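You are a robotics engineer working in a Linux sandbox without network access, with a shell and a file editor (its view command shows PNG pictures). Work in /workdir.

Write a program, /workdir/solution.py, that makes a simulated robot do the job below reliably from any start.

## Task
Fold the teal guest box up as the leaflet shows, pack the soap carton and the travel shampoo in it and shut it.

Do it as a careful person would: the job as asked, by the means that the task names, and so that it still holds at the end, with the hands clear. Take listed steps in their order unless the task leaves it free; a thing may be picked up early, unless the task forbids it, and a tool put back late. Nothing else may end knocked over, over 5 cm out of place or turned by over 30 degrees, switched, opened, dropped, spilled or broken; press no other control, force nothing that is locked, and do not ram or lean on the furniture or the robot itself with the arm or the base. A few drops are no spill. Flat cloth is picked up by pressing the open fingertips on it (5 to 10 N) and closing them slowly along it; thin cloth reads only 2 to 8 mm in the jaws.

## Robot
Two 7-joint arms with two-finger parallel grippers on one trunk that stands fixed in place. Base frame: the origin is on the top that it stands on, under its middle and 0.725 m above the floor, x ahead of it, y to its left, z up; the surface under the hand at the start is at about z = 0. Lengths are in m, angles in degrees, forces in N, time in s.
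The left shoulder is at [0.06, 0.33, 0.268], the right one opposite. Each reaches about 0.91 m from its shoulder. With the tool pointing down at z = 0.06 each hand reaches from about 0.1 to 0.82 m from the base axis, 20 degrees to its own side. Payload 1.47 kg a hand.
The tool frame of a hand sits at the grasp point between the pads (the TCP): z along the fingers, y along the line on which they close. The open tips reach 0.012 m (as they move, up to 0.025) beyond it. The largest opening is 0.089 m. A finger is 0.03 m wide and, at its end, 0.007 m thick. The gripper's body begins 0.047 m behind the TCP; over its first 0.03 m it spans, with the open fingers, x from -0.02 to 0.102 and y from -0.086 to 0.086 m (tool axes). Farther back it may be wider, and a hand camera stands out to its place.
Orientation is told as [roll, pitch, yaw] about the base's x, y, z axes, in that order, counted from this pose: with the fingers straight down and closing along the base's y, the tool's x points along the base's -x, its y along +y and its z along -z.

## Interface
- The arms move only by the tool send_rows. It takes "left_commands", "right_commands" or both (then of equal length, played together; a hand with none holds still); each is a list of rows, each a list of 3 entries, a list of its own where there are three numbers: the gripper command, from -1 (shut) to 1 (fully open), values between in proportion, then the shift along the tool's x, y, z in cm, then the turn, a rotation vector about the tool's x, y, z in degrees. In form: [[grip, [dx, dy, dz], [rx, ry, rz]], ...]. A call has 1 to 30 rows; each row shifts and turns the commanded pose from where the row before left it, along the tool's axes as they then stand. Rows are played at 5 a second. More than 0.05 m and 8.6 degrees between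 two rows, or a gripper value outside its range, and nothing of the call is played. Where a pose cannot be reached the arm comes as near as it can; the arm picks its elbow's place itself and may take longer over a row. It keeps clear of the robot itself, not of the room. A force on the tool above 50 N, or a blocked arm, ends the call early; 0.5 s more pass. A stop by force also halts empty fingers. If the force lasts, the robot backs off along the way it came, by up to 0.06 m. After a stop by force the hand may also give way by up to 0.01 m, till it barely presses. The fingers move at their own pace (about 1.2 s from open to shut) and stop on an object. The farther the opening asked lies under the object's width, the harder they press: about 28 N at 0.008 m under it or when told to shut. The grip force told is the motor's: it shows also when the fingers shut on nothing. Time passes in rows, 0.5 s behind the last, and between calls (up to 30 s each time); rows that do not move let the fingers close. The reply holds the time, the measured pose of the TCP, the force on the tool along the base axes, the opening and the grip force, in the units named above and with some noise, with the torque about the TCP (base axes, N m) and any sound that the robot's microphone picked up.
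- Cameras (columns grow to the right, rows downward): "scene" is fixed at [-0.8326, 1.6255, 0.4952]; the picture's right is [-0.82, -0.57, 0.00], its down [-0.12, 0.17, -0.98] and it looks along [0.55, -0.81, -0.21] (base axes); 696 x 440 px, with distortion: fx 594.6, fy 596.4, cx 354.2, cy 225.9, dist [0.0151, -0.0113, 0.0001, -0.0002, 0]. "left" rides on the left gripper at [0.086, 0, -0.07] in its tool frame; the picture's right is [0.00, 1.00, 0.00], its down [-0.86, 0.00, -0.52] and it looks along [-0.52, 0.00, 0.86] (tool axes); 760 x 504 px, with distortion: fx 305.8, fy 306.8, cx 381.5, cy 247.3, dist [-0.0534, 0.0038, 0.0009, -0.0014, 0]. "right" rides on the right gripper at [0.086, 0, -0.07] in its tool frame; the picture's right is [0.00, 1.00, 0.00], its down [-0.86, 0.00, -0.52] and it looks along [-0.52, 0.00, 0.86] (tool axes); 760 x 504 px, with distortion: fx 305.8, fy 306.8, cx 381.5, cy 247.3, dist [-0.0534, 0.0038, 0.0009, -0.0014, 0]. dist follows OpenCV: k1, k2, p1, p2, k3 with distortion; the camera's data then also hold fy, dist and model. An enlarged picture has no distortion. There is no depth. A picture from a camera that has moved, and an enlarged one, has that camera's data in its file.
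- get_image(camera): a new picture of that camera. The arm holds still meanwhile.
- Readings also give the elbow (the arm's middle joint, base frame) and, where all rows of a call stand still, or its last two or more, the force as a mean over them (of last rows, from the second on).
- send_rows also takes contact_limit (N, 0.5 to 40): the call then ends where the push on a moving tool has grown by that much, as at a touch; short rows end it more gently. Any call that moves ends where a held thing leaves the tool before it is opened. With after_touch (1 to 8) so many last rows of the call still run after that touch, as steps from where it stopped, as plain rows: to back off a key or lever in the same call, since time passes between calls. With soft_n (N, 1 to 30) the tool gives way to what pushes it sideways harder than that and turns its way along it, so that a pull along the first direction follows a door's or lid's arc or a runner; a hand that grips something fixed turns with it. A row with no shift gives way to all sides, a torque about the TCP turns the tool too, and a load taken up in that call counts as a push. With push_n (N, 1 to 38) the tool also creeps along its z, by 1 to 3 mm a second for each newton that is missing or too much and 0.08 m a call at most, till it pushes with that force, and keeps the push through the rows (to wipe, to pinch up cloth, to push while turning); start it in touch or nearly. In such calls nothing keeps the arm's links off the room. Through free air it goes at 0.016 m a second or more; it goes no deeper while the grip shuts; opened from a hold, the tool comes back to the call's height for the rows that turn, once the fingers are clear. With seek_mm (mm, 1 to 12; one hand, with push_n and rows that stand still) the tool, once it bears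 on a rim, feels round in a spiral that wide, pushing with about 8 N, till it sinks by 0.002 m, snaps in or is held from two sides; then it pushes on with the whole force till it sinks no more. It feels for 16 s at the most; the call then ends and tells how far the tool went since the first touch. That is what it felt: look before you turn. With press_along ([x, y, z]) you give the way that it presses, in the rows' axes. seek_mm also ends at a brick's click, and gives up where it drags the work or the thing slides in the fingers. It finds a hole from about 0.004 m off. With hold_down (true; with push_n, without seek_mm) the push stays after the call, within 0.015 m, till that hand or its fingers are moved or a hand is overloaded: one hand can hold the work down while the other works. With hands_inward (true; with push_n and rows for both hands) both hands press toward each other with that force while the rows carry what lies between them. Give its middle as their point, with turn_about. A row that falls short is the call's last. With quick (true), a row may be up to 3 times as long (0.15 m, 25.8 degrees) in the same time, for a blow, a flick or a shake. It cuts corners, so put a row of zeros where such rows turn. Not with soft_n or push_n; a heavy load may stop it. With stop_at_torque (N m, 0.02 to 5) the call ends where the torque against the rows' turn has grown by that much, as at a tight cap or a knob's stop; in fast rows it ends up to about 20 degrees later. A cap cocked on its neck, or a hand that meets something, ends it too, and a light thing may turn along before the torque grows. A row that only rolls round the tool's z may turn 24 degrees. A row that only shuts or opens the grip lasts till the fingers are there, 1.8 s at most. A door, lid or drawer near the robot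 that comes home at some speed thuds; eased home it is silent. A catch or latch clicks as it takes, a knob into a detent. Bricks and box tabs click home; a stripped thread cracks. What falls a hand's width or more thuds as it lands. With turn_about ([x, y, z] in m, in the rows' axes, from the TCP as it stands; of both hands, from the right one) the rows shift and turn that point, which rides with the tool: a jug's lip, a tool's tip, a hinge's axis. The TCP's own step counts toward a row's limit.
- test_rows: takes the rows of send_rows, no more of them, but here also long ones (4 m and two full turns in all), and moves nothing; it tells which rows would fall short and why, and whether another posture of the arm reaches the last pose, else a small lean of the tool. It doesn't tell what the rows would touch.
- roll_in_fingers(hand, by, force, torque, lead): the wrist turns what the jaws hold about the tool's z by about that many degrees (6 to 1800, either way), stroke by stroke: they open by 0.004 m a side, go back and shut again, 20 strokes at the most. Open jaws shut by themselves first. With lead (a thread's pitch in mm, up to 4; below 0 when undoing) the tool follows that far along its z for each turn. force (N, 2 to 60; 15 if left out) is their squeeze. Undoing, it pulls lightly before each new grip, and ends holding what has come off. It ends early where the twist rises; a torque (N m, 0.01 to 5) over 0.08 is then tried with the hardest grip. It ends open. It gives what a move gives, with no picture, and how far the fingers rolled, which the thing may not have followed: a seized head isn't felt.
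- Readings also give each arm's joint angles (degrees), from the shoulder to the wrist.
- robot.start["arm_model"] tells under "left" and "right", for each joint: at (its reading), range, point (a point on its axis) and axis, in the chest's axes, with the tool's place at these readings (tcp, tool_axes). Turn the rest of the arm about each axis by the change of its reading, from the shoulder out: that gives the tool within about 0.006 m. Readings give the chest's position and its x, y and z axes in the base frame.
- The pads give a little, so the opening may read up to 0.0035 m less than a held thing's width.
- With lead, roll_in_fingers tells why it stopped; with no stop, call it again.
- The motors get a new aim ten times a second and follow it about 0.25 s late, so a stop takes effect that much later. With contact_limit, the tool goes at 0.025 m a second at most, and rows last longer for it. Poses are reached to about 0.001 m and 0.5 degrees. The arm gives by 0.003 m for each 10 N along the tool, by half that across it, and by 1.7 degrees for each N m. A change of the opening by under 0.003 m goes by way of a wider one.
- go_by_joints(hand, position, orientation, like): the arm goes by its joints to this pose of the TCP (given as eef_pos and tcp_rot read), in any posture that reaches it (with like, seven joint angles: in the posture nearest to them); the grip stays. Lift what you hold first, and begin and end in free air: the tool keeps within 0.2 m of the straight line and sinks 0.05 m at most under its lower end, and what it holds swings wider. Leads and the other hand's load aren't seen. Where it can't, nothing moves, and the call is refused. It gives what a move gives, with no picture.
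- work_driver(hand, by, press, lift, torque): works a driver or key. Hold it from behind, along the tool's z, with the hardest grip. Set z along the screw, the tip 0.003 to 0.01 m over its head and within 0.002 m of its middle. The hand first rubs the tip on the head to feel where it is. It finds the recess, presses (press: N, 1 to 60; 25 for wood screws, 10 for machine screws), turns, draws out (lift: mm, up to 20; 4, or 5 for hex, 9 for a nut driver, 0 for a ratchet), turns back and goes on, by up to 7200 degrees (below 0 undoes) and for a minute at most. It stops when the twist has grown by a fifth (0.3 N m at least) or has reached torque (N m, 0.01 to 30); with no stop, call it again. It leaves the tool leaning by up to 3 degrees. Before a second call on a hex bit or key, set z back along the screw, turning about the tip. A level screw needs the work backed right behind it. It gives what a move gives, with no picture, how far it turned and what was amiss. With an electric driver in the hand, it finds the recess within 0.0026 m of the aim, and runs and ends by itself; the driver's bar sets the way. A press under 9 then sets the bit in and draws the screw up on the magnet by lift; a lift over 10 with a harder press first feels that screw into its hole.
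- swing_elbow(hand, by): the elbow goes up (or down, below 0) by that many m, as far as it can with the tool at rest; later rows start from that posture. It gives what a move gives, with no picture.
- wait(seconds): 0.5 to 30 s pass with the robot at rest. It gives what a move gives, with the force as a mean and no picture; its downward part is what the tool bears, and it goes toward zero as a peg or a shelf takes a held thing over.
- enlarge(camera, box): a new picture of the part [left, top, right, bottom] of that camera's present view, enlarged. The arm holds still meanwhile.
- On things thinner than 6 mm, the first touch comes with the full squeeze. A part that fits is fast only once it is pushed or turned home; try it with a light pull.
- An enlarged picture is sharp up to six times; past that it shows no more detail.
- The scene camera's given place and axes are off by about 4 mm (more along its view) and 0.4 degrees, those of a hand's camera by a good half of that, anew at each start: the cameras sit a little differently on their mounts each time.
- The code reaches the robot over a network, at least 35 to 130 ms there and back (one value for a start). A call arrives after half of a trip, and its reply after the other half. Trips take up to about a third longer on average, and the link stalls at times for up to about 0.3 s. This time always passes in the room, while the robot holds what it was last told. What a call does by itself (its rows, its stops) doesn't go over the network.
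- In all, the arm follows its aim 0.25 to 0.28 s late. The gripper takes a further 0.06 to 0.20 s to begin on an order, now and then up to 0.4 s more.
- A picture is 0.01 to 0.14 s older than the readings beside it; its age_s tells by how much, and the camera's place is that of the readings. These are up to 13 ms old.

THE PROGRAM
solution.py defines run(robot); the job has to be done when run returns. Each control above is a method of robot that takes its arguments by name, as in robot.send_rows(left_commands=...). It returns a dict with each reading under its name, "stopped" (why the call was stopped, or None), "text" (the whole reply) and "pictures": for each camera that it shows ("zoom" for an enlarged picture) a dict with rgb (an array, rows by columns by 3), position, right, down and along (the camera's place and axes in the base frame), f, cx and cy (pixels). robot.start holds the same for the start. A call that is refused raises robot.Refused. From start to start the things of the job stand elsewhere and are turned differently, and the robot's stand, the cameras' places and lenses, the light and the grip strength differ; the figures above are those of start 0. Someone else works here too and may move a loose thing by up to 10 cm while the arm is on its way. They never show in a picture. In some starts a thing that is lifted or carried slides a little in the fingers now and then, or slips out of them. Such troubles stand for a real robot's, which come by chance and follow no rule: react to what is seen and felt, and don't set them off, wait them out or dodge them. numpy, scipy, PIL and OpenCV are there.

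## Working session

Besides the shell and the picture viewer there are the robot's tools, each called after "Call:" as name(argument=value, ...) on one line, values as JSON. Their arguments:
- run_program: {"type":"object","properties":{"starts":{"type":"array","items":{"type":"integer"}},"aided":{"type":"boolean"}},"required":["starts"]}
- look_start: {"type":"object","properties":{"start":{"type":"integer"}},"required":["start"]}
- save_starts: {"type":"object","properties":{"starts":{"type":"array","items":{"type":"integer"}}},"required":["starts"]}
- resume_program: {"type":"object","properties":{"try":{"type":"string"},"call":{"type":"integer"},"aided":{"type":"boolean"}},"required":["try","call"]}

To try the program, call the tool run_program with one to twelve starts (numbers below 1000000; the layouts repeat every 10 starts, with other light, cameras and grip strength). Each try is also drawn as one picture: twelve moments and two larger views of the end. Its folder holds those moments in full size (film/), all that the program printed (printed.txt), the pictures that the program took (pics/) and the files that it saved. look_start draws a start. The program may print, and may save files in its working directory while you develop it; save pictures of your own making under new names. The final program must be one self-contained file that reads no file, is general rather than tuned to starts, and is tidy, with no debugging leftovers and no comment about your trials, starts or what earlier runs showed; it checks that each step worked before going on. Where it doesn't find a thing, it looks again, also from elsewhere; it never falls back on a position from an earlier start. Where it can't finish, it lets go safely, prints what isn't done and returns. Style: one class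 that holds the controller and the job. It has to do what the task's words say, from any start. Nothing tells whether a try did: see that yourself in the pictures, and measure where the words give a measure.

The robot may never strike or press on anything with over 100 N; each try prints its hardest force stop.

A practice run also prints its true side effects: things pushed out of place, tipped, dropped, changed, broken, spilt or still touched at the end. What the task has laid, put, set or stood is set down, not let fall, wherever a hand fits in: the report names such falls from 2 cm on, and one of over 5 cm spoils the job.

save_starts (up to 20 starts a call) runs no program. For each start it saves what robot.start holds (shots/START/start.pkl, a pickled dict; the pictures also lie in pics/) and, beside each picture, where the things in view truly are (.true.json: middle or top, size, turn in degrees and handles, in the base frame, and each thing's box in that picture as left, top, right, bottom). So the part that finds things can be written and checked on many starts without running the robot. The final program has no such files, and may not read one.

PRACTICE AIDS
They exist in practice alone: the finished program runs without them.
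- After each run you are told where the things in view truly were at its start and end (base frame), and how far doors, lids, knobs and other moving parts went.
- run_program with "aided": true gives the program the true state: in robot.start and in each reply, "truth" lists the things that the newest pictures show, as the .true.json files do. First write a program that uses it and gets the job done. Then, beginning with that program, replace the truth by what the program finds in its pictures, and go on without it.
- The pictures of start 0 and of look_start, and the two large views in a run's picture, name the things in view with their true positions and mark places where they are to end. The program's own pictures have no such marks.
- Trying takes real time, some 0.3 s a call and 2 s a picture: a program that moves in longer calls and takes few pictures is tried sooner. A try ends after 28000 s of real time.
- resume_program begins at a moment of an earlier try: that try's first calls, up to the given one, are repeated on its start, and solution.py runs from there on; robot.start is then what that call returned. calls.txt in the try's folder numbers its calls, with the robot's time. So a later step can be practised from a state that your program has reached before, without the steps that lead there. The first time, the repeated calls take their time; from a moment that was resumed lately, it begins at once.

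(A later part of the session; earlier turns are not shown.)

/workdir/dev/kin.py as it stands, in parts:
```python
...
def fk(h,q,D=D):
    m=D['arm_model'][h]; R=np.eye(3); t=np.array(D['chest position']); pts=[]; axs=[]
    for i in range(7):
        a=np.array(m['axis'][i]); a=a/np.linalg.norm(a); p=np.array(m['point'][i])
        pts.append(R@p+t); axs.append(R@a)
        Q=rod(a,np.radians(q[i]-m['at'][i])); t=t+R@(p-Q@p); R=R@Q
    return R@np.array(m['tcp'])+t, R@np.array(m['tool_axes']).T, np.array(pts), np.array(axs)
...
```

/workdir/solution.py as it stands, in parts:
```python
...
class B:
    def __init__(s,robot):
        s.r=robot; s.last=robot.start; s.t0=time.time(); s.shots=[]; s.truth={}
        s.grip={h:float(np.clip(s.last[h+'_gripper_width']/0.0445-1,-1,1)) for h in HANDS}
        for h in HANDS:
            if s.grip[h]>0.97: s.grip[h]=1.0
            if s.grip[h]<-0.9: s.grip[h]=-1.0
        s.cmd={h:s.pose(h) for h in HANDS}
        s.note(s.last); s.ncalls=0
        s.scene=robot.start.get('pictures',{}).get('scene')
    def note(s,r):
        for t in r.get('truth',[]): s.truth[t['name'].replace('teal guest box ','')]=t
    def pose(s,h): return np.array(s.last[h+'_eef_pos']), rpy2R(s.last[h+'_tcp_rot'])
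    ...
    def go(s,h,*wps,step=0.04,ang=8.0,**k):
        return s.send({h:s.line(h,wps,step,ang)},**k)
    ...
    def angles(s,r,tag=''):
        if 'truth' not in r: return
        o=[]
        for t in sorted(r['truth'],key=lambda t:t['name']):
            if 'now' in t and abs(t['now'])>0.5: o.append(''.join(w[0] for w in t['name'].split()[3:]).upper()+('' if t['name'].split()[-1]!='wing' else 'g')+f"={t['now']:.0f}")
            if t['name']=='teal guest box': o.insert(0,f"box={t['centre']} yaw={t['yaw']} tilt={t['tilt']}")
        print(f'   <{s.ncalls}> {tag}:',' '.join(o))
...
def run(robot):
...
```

View /tmp/l.png

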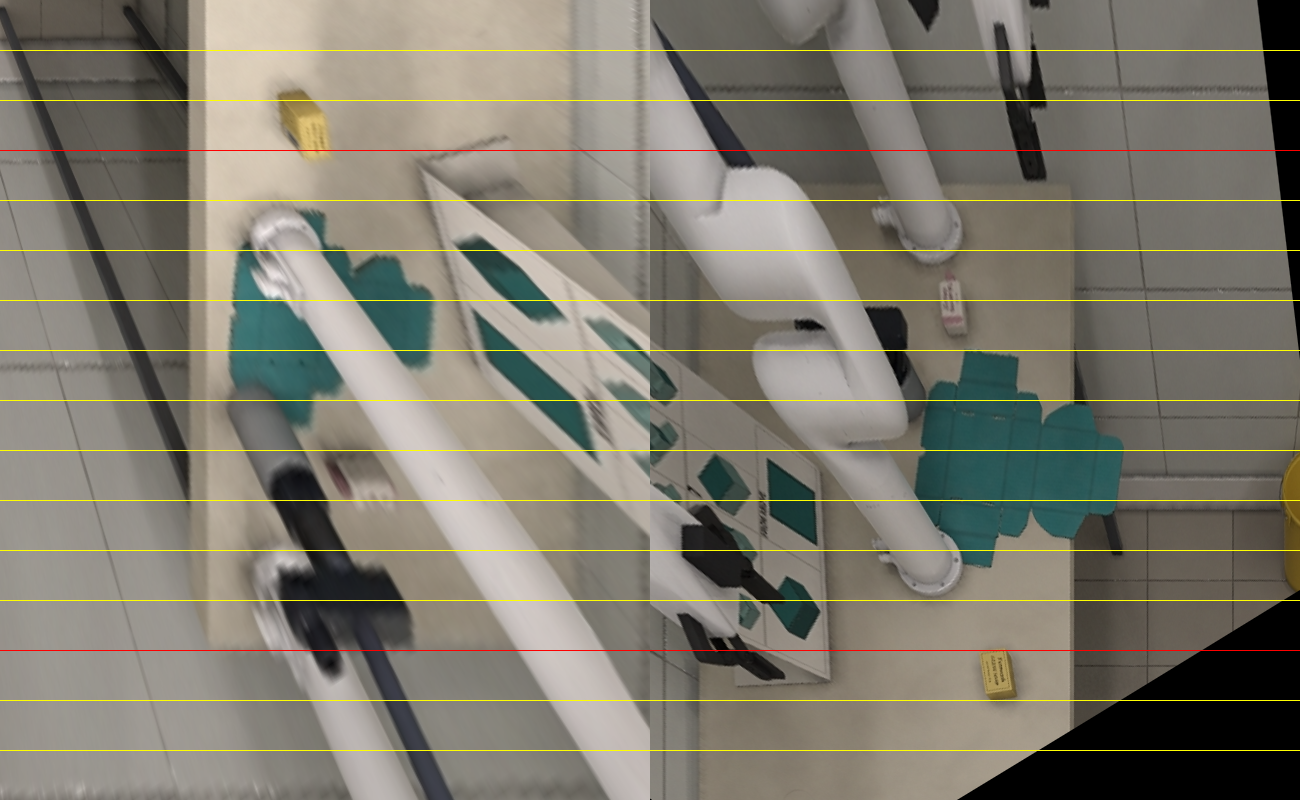

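```bash
cd /workdir
mkdir -p dev/src; cat > dev/src/00_head.py <<'E'
"""Folds the teal guest box from its flat blank, packs soap and shampoo, and shuts it.

World lengths are in metres. Places on the box are in millimetres in the box's own frame:
u to its right, v towards the lid, z up, from the middle of its floor.
"""
from collections import namedtuple

import cv2
import numpy as np
from scipy.optimize import least_squares
from scipy.spatial.transform import Rotation

HANDS = ("left", "right")
SIDE = {"left": 1, "right": -1}
OTHER = {"left": "right", "right": "left"}
X, Y, Z = np.eye(3)
OPEN = 0.089
ROW_TIME = 0.2
ELBOW_ROOM = 0.42           # the elbows stay this near the middle: a wall may stand beside an arm
POLE = (np.array([0.0, 0.0, 0.1]), np.array([-0.1, 0.0, 0.7]))

# A hand's state: the point midway between the fingertips, the tool's axes, and the opening.
Pose = namedtuple("Pose", "tip axes gap")


class Failed(Exception):
    """A step did not work, even when tried again."""


def turn(axis, degrees):
    axis = np.asarray(axis, float)
    return Rotation.from_rotvec(axis / np.linalg.norm(axis) * np.radians(degrees)).as_matrix()


def unit(vector):
    return np.asarray(vector, float) / np.linalg.norm(vector)


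def heading(vector):
    return np.degrees(np.arctan2(vector[1], vector[0]))


def wrap(degrees):
    return (degrees + 180.0) % 360.0 - 180.0


def cosd(degrees):
    return np.cos(np.radians(degrees))


def sind(degrees):
    return np.sin(np.radians(degrees))


def tool(camera, fingers=-Z):
    """Tool axes with the fingers pointing along `fingers` and the camera on the side `camera`."""
    z = unit(fingers)
    x = unit(camera - z * np.dot(camera, z))
    return np.column_stack([x, np.cross(z, x), z])


def finger_length(gap):
    """How far the fingertips reach beyond the TCP; they swing forward as they shut."""
    return np.sqrt(0.0546 ** 2 - (gap / 2 - 0.0089) ** 2) - 0.0293


def tcp_of(pose):
    return pose.tip - pose.axes[:, 2] * finger_length(pose.gap)


E
cat > dev/src/10_arms.py <<'E'
class Job:
    def __init__(self, robot):
        self.robot = robot
        self.reply = robot.start
        self.arm_model = robot.start["arm_model"]
        self.chest = np.array(robot.start["chest position"])
        self.aim = {hand: self.measured(hand) for hand in HANDS}
        self.centre, self.axes = None, None
        self.dbg_init()  #dbg

    # ------------------------------------------------------------------ readings

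    def measured(self, hand, gap=None):
        gap = self.width(hand) if gap is None else gap
        axes = Rotation.from_euler("xyz", self.reply[hand + "_tcp_rot"], degrees=True).as_matrix() @ tool(-X)
        return Pose(np.array(self.reply[hand + "_eef_pos"]) + axes[:, 2] * finger_length(gap), axes, gap)

    def width(self, hand):
        return float(np.clip(self.reply[hand + "_gripper_width"], 0.0, OPEN))

    def force(self, hand):
        return np.array(self.reply[hand + "_ft_force"])

    def joints(self, hand):
        return np.array(self.reply[hand + "_joint angles"], float)

    def resync(self, hand):
        self.aim[hand] = self.measured(hand, self.aim[hand].gap)

    # ------------------------------------------------------------------ the arms' postures

    def shoulder(self, hand):
        return self.chest + self.arm_model[hand]["point"][0]

    def chain(self, hand, joints):
        """TCP, tool axes, and a point and the direction of each joint's axis."""
        model = self.arm_model[hand]
        own_axes = np.array(model["axis"]) / np.linalg.norm(model["axis"], axis=1)[:, None]
        steps = Rotation.from_rotvec(own_axes * np.radians(joints - np.array(model["at"]))[:, None]).as_matrix()
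        frame, origin, points, axes = np.eye(3), self.chest, [], []
        for point, axis, step in zip(np.array(model["point"]), own_axes, steps):
            points.append(origin + frame @ point)
            axes.append(frame @ axis)
            origin, frame = origin + frame @ (point - step @ point), frame @ step
        return origin + frame @ model["tcp"], frame @ np.array(model["tool_axes"]).T, np.array(points), np.array(axes)

    def crowding(self, hand, joints):
        """By how much (m) the arm reaches towards a side wall, the camera pole or a joint's end."""
        tcp, _, points, axes = self.chain(hand, joints)
        room = max(ELBOW_ROOM, SIDE[hand] * tcp[1])
        across = abs(axes[3][1])
        elbow = SIDE[hand] * points[3][1] + 0.1 * across + 0.05 * np.sqrt(1.0 - min(across, 1.0) ** 2)
        upper_arm = SIDE[hand] * points[2][1] + 0.06
        limbs = np.array([points[2], points[3], (points[3] + points[4]) / 2, points[4]]) - POLE[0]
        along = unit(POLE[1] - POLE[0])
        from_pole = np.linalg.norm(limbs - np.outer(limbs @ along, along), axis=1)
        low, high = np.array(self.arm_model[hand]["range"]).T
        ends = (np.maximum(low - joints, joints - high) + 4.0) * 0.002
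        return np.r_[elbow - room, upper_arm - room, np.array([0.11, 0.14, 0.09, 0.09]) - from_pole, ends]

    def follow(self, hand, joints, poses):
        """The postures through which rows lead: the arm takes the least joint motion."""
        postures = []
        for pose in poses:
            for _ in range(3):
                tcp, frame, points, axes = self.chain(hand, joints)
                error = np.r_[tcp_of(pose) - tcp, Rotation.from_matrix(pose.axes @ frame.T).as_rotvec()]
                jacobian = np.vstack([np.cross(axes, tcp - points).T, axes.T])
                joints = joints + np.degrees(jacobian.T @ np.linalg.solve(jacobian @ jacobian.T + 1e-5 * np.eye(6), error))
            postures.append(joints)
        return postures

    def wrist_angle(self, hand, pose):
        """The camera's bearing from the arm's own plane; the wrist cannot turn through 180 degrees."""
        upright = Rotation.align_vectors([-Z], [pose.axes[:, 2]])[0].as_matrix() @ pose.axes
        return wrap(heading(upright[:, 0]) - heading(pose.tip - self.shoulder(hand)))

    def good_posture(self, hand, pose, spare=0.025):
        """An elbow-up posture for a pose, swung inward as far as needed to leave room to spare."""
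        bearing = -SIDE[hand] * heading(pose.tip - self.shoulder(hand))
        seed = np.array([bearing, -10.0, 0.0, 140.0, 0.0, 50.0, SIDE[hand] * self.wrist_angle(hand, pose)])

        def misfit(joints):
            tcp, frame = self.chain(hand, joints)[:2]
            error = np.r_[tcp_of(pose) - tcp, 0.3 * Rotation.from_matrix(pose.axes @ frame.T).as_rotvec()]
            crowding = self.crowding(hand, joints)
            crowding[:6] += spare
            return np.r_[100 * error, 10 * np.maximum(crowding, 0.0), 0.001 * joints[[2, 4]]]

        return least_squares(misfit, seed, x_scale=30.0, max_nfev=60).x

    # ------------------------------------------------------------------ moving

    def play(self, paths, **options):
        """Plays {hand: [Pose, ...]}, a row for each pose. Returns why it stopped, or None."""
        count = max(len(path) for path in paths.values())
        paths = {hand: list(path) + [path[-1]] * (count - len(path)) for hand, path in paths.items()}
        for first in range(0, count, 30):
            commands = {}
            for hand, path in paths.items():
                rows = commands[hand + "_commands"] = []
                for pose in path[first:first + 30]:
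                    last = self.aim[hand]
                    shift = 100 * last.axes.T @ (tcp_of(pose) - tcp_of(last))
                    twist = Rotation.from_matrix(last.axes.T @ pose.axes).as_rotvec(degrees=True)
                    rows.append([float(np.clip(2 * pose.gap / OPEN - 1, -1, 1)), shift.tolist(), twist.tolist()])
                    self.aim[hand] = pose
            self.reply = self.robot.send_rows(**commands, **options)
            self.dbg_row(paths, options)  #dbg
            if self.reply["stopped"] or "push_n" in options:
                for hand in paths:
                    self.resync(hand)
            if self.reply["stopped"]:
                return self.reply["stopped"]
        return None

    @staticmethod
    def line(start, goals, speed=0.2, spin=40.0):
        """Rows along straight lines from `start` through the poses `goals`."""
        path = []
        for goal in goals:
            twist = Rotation.from_matrix(start.axes.T @ goal.axes).as_rotvec()
            angle = np.linalg.norm(twist)
            length = np.linalg.norm(goal.tip - start.tip)
            swing = length + 0.025 * angle + abs(finger_length(goal.gap) - finger_length(start.gap))
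            time = max(length / speed, swing / 0.24, np.degrees(angle) / spin, abs(goal.gap - start.gap) / 0.07)
            count = max(1, int(np.ceil(time / ROW_TIME - 1e-6)))
            for share in np.arange(1, count + 1) / count:
                path.append(Pose(start.tip + (goal.tip - start.tip) * share,
                                 start.axes @ Rotation.from_rotvec(twist * share).as_matrix(),
                                 start.gap + (goal.gap - start.gap) * share))
            start = goal
        return path

    def move(self, hand, *goals, speed=0.2, spin=40.0, **options):
        return self.play({hand: self.line(self.aim[hand], goals, speed, spin)}, **options)

    def shifted(self, hand, by):
        return self.aim[hand]._replace(tip=self.aim[hand].tip + by)

    def set_gap(self, hand, gap):
        """Opens or shuts the fingers with their tips staying at their height."""
        goal = self.aim[hand]._replace(gap=gap)
        return self.play({hand: self.line(self.aim[hand], [goal]) + [goal] * 2})

    def rise(self, hand, height):
        """Lifts the fingertips straight up to at least `height`."""
        if self.aim[hand].tip[2] < height - 0.002:
            self.move(hand, self.shifted(hand, Z * (height - self.aim[hand].tip[2])))
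        if np.linalg.norm(self.measured(hand, self.aim[hand].gap).tip - self.aim[hand].tip) > 0.002:
            self.resync(hand)

    def level_path(self, hand, goal):
        """Rows to `goal` that pass round the arm's own base and turn the wrist the way it can go."""
        start, shoulder = self.aim[hand], self.shoulder(hand)
        wrist = [self.wrist_angle(hand, pose) for pose in (start, goal)]
        bearing = [heading(pose.tip - shoulder) for pose in (start, goal)]
        reach = [np.linalg.norm((pose.tip - shoulder)[:2]) for pose in (start, goal)]
        yaw = wrist[1] - wrist[0] + bearing[1] - bearing[0]
        lean = Rotation.from_matrix(start.axes.T @ turn(Z, -yaw) @ goal.axes).as_rotvec()
        stages = []
        for share in np.linspace(0, 1, 2 + int(max(abs(yaw), 3 * abs(bearing[1] - bearing[0])) / 40))[1:]:
            tip = start.tip + (goal.tip - start.tip) * share
            outward = (tip - shoulder) * [1, 1, 0]
            tip = tip + unit(outward) * max(0.0, min(0.26, *reach) - np.linalg.norm(outward))
            axes = turn(Z, yaw * share) @ start.axes @ Rotation.from_rotvec(lean * share).as_matrix()
            stages.append(Pose(tip, axes, goal.gap))
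        return self.line(start._replace(gap=goal.gap), stages)

    def by_joints(self, hand, pose, posture):
        orientation = Rotation.from_matrix(pose.axes @ tool(-X).T).as_euler("xyz", degrees=True)
        self.reply = self.robot.go_by_joints(hand=hand, position=tcp_of(pose).tolist(),
                                             orientation=orientation.tolist(), like=posture.tolist())
        self.aim[hand] = pose
        self.dbg_row({hand: [pose]}, {"joints": posture.round()})  #dbg

    def travel(self, hand, goal, height, then=()):
        """Up to `height`, across, and down to `goal`, in a posture that also suits the poses `then`."""
        self.rise(hand, height)
        above = goal._replace(tip=np.r_[goal.tip[:2], max(height, goal.tip[2])])
        across = self.level_path(hand, above)
        down = self.line(above, [goal]) if above.tip[2] > goal.tip[2] else []
        ahead = down + self.line(goal, then)
        postures = self.follow(hand, self.joints(hand), across + ahead)
        if max(self.crowding(hand, joints).max() for joints in postures) < 0.005:
            stopped = self.play({hand: across + down})
        else:
            if abs(self.aim[hand].gap - goal.gap) > 0.001:
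                self.set_gap(hand, goal.gap)
            self.by_joints(hand, above, self.good_posture(hand, above))
            stopped = self.reply["stopped"] or (self.play({hand: down}) if down else None)
        if stopped or np.linalg.norm(self.measured(hand, goal.gap).tip - goal.tip) > 0.006:
            self.resync(hand)
            raise Failed(f"the {hand} arm did not get where it was sent")

    def park(self, hand):
        side = SIDE[hand]
        self.travel(hand, Pose(np.array([0.29, side * 0.25, 0.12]), tool(side * Y), self.aim[hand].gap), 0.1)

    def touch_down(self, hand, floor=-0.003):
        """Lowers the hand gently till it touches, but no lower than `floor`. True at a touch."""
        last = self.aim[hand]
        stopped = self.move(hand, self.shifted(hand, Z * (floor - last.tip[2])), speed=0.015, contact_limit=3)
        self.aim[hand] = last._replace(tip=np.r_[last.tip[:2], self.aim[hand].tip[2]])
        return bool(stopped)

    def hold_down(self, hand, point, axes, force=25, height=0.09):
        """Pins the card to the table with shut fingers; the push stays till the hand is moved."""
        self.travel(hand, Pose(point + Z * 0.008, axes, 0.0), height)
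        self.touch_down(hand)
        self.play({hand: [self.aim[hand]] * 5}, push_n=force, hold_down=True)

    # ------------------------------------------------------------------ the box's frame

    def at(self, u, v, z=0.0):
        return self.centre + self.axes @ np.array([u, v, z]) / 1000

    def set_frame(self, centre, yaw):
        self.centre, self.axes = np.array([centre[0], centre[1], 0.0]), turn(Z, yaw)

E
cat > dev/src/90_dbg.py <<'E'
    # ---- dev only
    def dbg_init(self):
        import time, pickle
        np.set_printoptions(precision=4, suppress=True, linewidth=200)
        self.t0 = time.time(); self.shots = []; self.truth = {}; self.verbose = True
        self.scene = self.robot.start.get('pictures', {}).get('scene'); self.press = ''
        job = self
        class Count:
            def __init__(s, r): s.r = r; s.start = r.start; s.Refused = r.Refused; s.n = CALL0
            def __getattr__(s, k):
                f = getattr(s.r, k)
                def g(**kw):
                    s.n += 1; r = f(**kw); job.note(r); return r
                return g
        self.robot = Count(self.robot); self.note(self.robot.start)
    def note(self, r):
        for t in r.get('truth', []): self.truth[t['name'].replace('teal guest box ', '')] = t
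        for l in r.get('text', '').split('\n'):
            if l.startswith('hardest press') and l != self.press: self.press = l; print('!!!!', l)
    def dbg_row(self, paths, options):
        import time, sys
        f = sys._getframe(1); names = []
        while f and len(names) < 3:
            if f.f_code.co_name not in ('play', 'move', '<lambda>', 'run'): names.append(f.f_code.co_name)
            f = f.f_back
            if f and f.f_code.co_name == 'run': break
        for h in paths:
            m = self.measured(h, self.aim[h].gap); e = 1000 * (m.tip - self.aim[h].tip)
            ea = np.degrees(np.linalg.norm(Rotation.from_matrix(m.axes.T @ self.aim[h].axes).as_rotvec()))
            loc = '' if self.centre is None else np.round(1000 * self.axes.T @ (m.tip - self.centre), 1)
            c = self.crowding(h, self.joints(h))
            print(f"[{self.robot.n} {self.reply['clock']:.0f}s] {'<'.join(names)} {h[0]} p={m.tip.round(3)} b={loc} e={e.round(1)}/{ea:.0f} F={self.reply[h+'_ft_force']} w={1000*self.width(h):.1f}"
                  + (f" CROWD{c.argmax()}={c.max():.3f}" if c.max() > 0.004 else '') + (f" {options}" if 'joints' in options else ''), (self.reply['stopped'] or '')[:110],
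                  *[l for l in self.reply['text'].split('\n') if any(w in l for w in ('sound', 'short', 'heard', 'click'))])
    def true_box(self):
        t = self.truth['teal guest box']; self.set_frame(t['centre'], t['yaw'])
    def peek(self, tag='', cam='scene', at=None, half=0.2):
        if cam == 'scene':
            if self.scene is None: self.scene = self.robot.get_image(camera='scene')['pictures']['scene']
            c = self.scene; P = self.at(0, 0, 40) if at is None else at
            d = P - np.array(c['position']); z = d @ c['along']; q = (c['f'] * (d @ c['right']) / z + c['cx'], c['f'] * (d @ c['down']) / z + c['cy'])
            w = half * c['f'] / np.linalg.norm(d); H, W = c['rgb'].shape[:2]
            r = self.robot.enlarge(camera='scene', box=[int(x) for x in (max(0, q[0] - w), max(0, q[1] - w * .63), min(W, q[0] + w), min(H, q[1] + w * .63))]); rgb = r['pictures']['zoom']['rgb']
        else:
            r = self.robot.get_image(camera=cam); rgb = r['pictures'][cam]['rgb']
        self.show(rgb, tag); self.angles(r, tag)
    def angles(self, r, tag=''):
        o = []
        for t in sorted(r.get('truth', []), key=lambda t: t['name']):
            n = t['name'].split()
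            if 'now' in t and abs(t['now']) > 1.5: o.append(''.join(w[0] for w in n[3:]).upper() + ('g' if n[-1] == 'wing' else '') + f"={t['now']:.0f}")
            if t['name'] == 'teal guest box': o.insert(0, f"box={t['centre']} yaw={t['yaw']} tilt={t['tilt']}")
        print(f'   <{self.robot.n}> {tag}:', ' '.join(o))
    def show(self, rgb, tag):
        from PIL import Image
        im = cv2.resize(np.ascontiguousarray(rgb), (500, 316), interpolation=cv2.INTER_AREA); cv2.putText(im, f'{self.robot.n} {tag}', (5, 20), 0, 0.6, (255, 0, 0), 2); self.shots.append(im)
        k = (len(self.shots) - 1) // 12; ims = self.shots[12 * k:]; ims = ims + [ims[0] * 0] * (-len(ims) % 3)
        Image.fromarray(np.vstack([np.hstack(ims[i:i + 3]) for i in range(0, len(ims), 3)])).save(f'sheet{k}.png')
    def checkpoint(self, tag):
        import pickle
        keep = {k: v for k, v in self.__dict__.items() if k not in ('robot', 'shots', 't0')}
        pickle.dump(keep, open(f'ck_{self.robot.n}.pkl', 'wb')); print(f'== checkpoint {tag}: call {self.robot.n}')
    def restore(self):
        import pickle
        if CKPT:
            keep = pickle.load(open(CKPT, 'rb')); self.__dict__.update(keep); self.robot.n = CALL0

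E
cat > dev/build.py <<'E'
#!/usr/bin/env python3
"""build.py main.py [try call] : dev build;  build.py --final : final build"""
import sys,glob,os,re
os.chdir('/workdir')
final=sys.argv[1]=='--final'
out=''
for f in sorted(glob.glob('dev/src/[0-8]*.py')): out+=open(f).read()
if final:
    out=''.join(l for l in out.splitlines(True) if not l.rstrip().endswith('#dbg'))
    out=out.rstrip('\n')+'\n\n\ndef run(robot):\n    Job(robot).do()\n'
else:
    out+=open('dev/src/90_dbg.py').read()
    ck,c0='',0
    if len(sys.argv)>2:
        c0=int(sys.argv[3]); ck=f'/workdir/runs/{sys.argv[2]}/ck_{c0}.pkl'; assert os.path.exists(ck),ck
    out+=f'\nCKPT={ck!r}; CALL0={c0}\n'+open(sys.argv[1]).read()
open('solution.py','w').write(out); compile(out,'solution.py','exec'); print(len(out.splitlines()),'lines')
E
chmod +x dev/build.py
cat > /tmp/t.py <<'E'
import sys,pickle,time; sys.path.insert(0,'/workdir')
from solution import *
class R:
    start=pickle.load(open('/workdir/shots/0/start.pkl','rb')); Refused=Exception
j=Job(R())
for h in HANDS:
  s=SIDE[h]
  for tip,cam in [((0.29,0.25,0.12),Y),((0.147,0.147,0.0),X),((0.147,0.147,0.09),X),((0.27,0.215,0),X),((0.27,0.215,0.09),X),((0.36,-0.04,0),Y),((0.15,0,0),-Y),((0.24,0.0,0.1),X),((0.064,0.527,0),X),((0.38,0,0.28),-X)]:
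    P=Pose(np.array(tip)*[1,s,1],tool(cam*[1,s,1]),0.0); t=time.time(); q=j.good_posture(h,P); c=j.crowding(h,q)
    print(h,tip,q.round(),j.chain(h,q)[2][3].round(2),c.argmax(),round(c.max(),3),(1000*np.linalg.norm(j.chain(h,q)[0]-tcp_of(P))).round(1),round(time.time()-t,2))
E
echo "" > /tmp/m.py; dev/build.py /tmp/m.py; cd /tmp; python3 t.py
```

```text
360 lines
left (0.29, 0.25, 0.12) [ -7. -47.  27. 166.  23.  60.  90.] [-0.12  0.28  0.5 ] 9 -0.022 0.0 0.13
left (0.147, 0.147, 0.0) [   9. -100.   91.  175.   92.  100.   14.] [-0.23  0.32  0.22] 1 0.016 0.9 0.31
left (0.147, 0.147, 0.09) [  1. -99.  62. 169.  64. 104.  11.] [-0.23  0.29  0.25] 9 -0.015 0.0 0.13
left (0.27, 0.215, 0) [ -5. -20.  45. 174.  35.  25.   6.] [-0.    0.29  0.56] 9 -0.007 0.0 0.08
left (0.27, 0.215, 0.09) [ -4. -47.  38. 169.  32.  56.   4.] [-0.12  0.28  0.5 ] 9 -0.016 0.0 0.13
left (0.36, -0.04, 0) [ 51.  21.  -0. 127.  -0.  32. 141.] [0.16 0.21 0.52] 12 -0.06 0.0 0.07
left (0.15, 0, 0) [ 75.   2.  -0. 155.  -0.  22. -15.] [0.08 0.27 0.56] 1 -0.042 0.0 0.08
left (0.24, 0.0, 0.1) [  4. -16.  57. 145.  19.  46.  47.] [0.   0.29 0.56] 1 -0.024 0.0 0.15
left (0.064, 0.527, 0) [-125.  -38.   60.  179.   59.   38. -124.] [0.19 0.23 0.52] 9 0.005 0.0 0.49
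left (0.38, 0, 0.28) [  -9.   -7.   52.  109.    5.   75. -138.] [0.07 0.29 0.56] 0 -0.024 0.0 0.08
right (0.29, 0.25, 0.12) [ -7. -47.  28. 166.  23.  60.  90.] [-0.12 -0.28  0.5 ] 9 -0.022 0.0 0.12
right (0.147, 0.147, 0.0) [   9. -100.   91.  175.   92.  100.   14.] [-0.23 -0.32  0.22] 1 0.016 0.9 0.26
right (0.147, 0.147, 0.09) [  1. -99.  62. 169.  64. 104.  11.] [-0.23 -0.29  0.25] 9 -0.015 0.0 0.11
right (0.27, 0.215, 0) [ -5. -20.  45. 174.  35.  25.   6.] [-0.   -0.29  0.56] 9 -0.007 0.0 0.07
right (0.27, 0.215, 0.09) [ -4. -47.  38. 169.  33.  56.   4.] [-0.12 -0.28  0.5 ] 9 -0.016 0.0 0.1
right (0.36, -0.04, 0) [ 51.  21.   0. 127.   0.  32. 141.] [ 0.16 -0.21  0.52] 12 -0.06 0.0 0.05
right (0.15, 0, 0) [ 75.   2.   0. 155.   0.  22. -15.] [ 0.08 -0.27  0.56] 1 -0.041 0.0 0.07
right (0.24, 0.0, 0.1) [  4. -16.  57. 144.  19.  46.  47.] [ 0.   -0.29  0.56] 1 -0.024 0.0 0.14
right (0.064, 0.527, 0) [-125.  -38.   60.  179.   59.   39. -124.] [ 0.19 -0.22  0.51] 9 0.005 0.0 0.28
right (0.38, 0, 0.28) [ -10.   -6.   53.  109.    5.   75. -138.] [ 0.07 -0.29  0.56] 0 -0.024 0.0 0.07
```

```bash
cd /workdir; python3 - <<'E'
s=open('dev/src/10_arms.py').read()
s=s.replace('''        return np.r_[elbow - room, upper_arm - room, np.array([0.11, 0.14, 0.09, 0.09]) - from_pole, ends]''','''        behind = -0.1 - 0.8 * max(points[3][2] - 0.35, 0.0) - points[3][0]
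        return np.r_[elbow - room, upper_arm - room, behind, np.array([0.11, 0.14, 0.09, 0.09]) - from_pole, ends]''').replace("crowding[:6] += spare","crowding[:7] += spare").replace("a side wall, the camera pole or a joint's end","a wall, the camera pole or a joint's end")
open('dev/src/10_arms.py','w').write(s)
E
cat > dev/e.py <<'E'
import os
def run(robot):
    j=Job(robot); j.true_box(); var=int(os.getcwd().split('start')[-1])//10
    push,last,usepush=[(15,0.067,True),(10,0.067,True),(15,0.067,False),(20,0.063,True)][var]
    h='left'; U,V,_=j.axes.T; hinge=j.at(-88.5,82); out=-U; L=0.0545; cam=V
    along=np.cross(out,Z); gap=0.087
    def pose(phi,w,bias=0.0):
        th=np.degrees(np.arcsin(min(1,w*sind(max(phi,0))/L)))
        pad=hinge+out*(L*cosd(th)+bias)+Z*(L*sind(th)+0.004*sind(max(phi,0))+0.002*min(1,max(phi+1.3,0)/5))
        Q=turn(along,phi); return Pose(pad-Q@out*w/2,Q@tool(cam),w)
    j.travel(h,pose(-1.3,gap,0.004)._replace(tip=pose(-1.3,gap,0.004).tip+Z*0.008),0.1)
    j.touch_down(h); z0=j.aim[h].tip[2]
    j.play({h:[j.aim[h]]*5},push_n=push); print(j.reply[h+'_ft_torque'])
    off=j.aim[h].tip-pose(-1.3,gap,0.004).tip; print('off',off*1000)
    sh=lambda P: P._replace(tip=P.tip+off)
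    j.play({h:[sh(pose(-1.3,0.0825,0.0))]*2+[sh(pose(-1.3,0.077,-0.001))]*4},push_n=push); print(j.reply[h+'_ft_torque'],j.reply[h+'_gripper_force'])
    off=j.aim[h].tip-pose(-1.3,0.077,-0.001).tip; print('off',off*1000)
    path=[]
    for phi in np.arange(1,36.1,2.5):
        w=0.077 if phi<12 else 0.0735 if phi<22 else 0.070 if phi<30 else last
        path.append(sh(pose(phi,w,-0.001)))
    kw=dict(push_n=push) if usepush else {}
    j.play({h:path},**kw); print(j.reply['text'] if var==0 else '')
    j.peek('rolled',at=hinge,half=0.12)
    j.move(h,j.shifted(h,Z*0.006+out*0.002)); j.move(h,j.shifted(h,Z*0.03+out*0.01))
    j.peek('released',at=hinge,half=0.12)
E
dev/build.py dev/e.py
```

```text
386 lines
```

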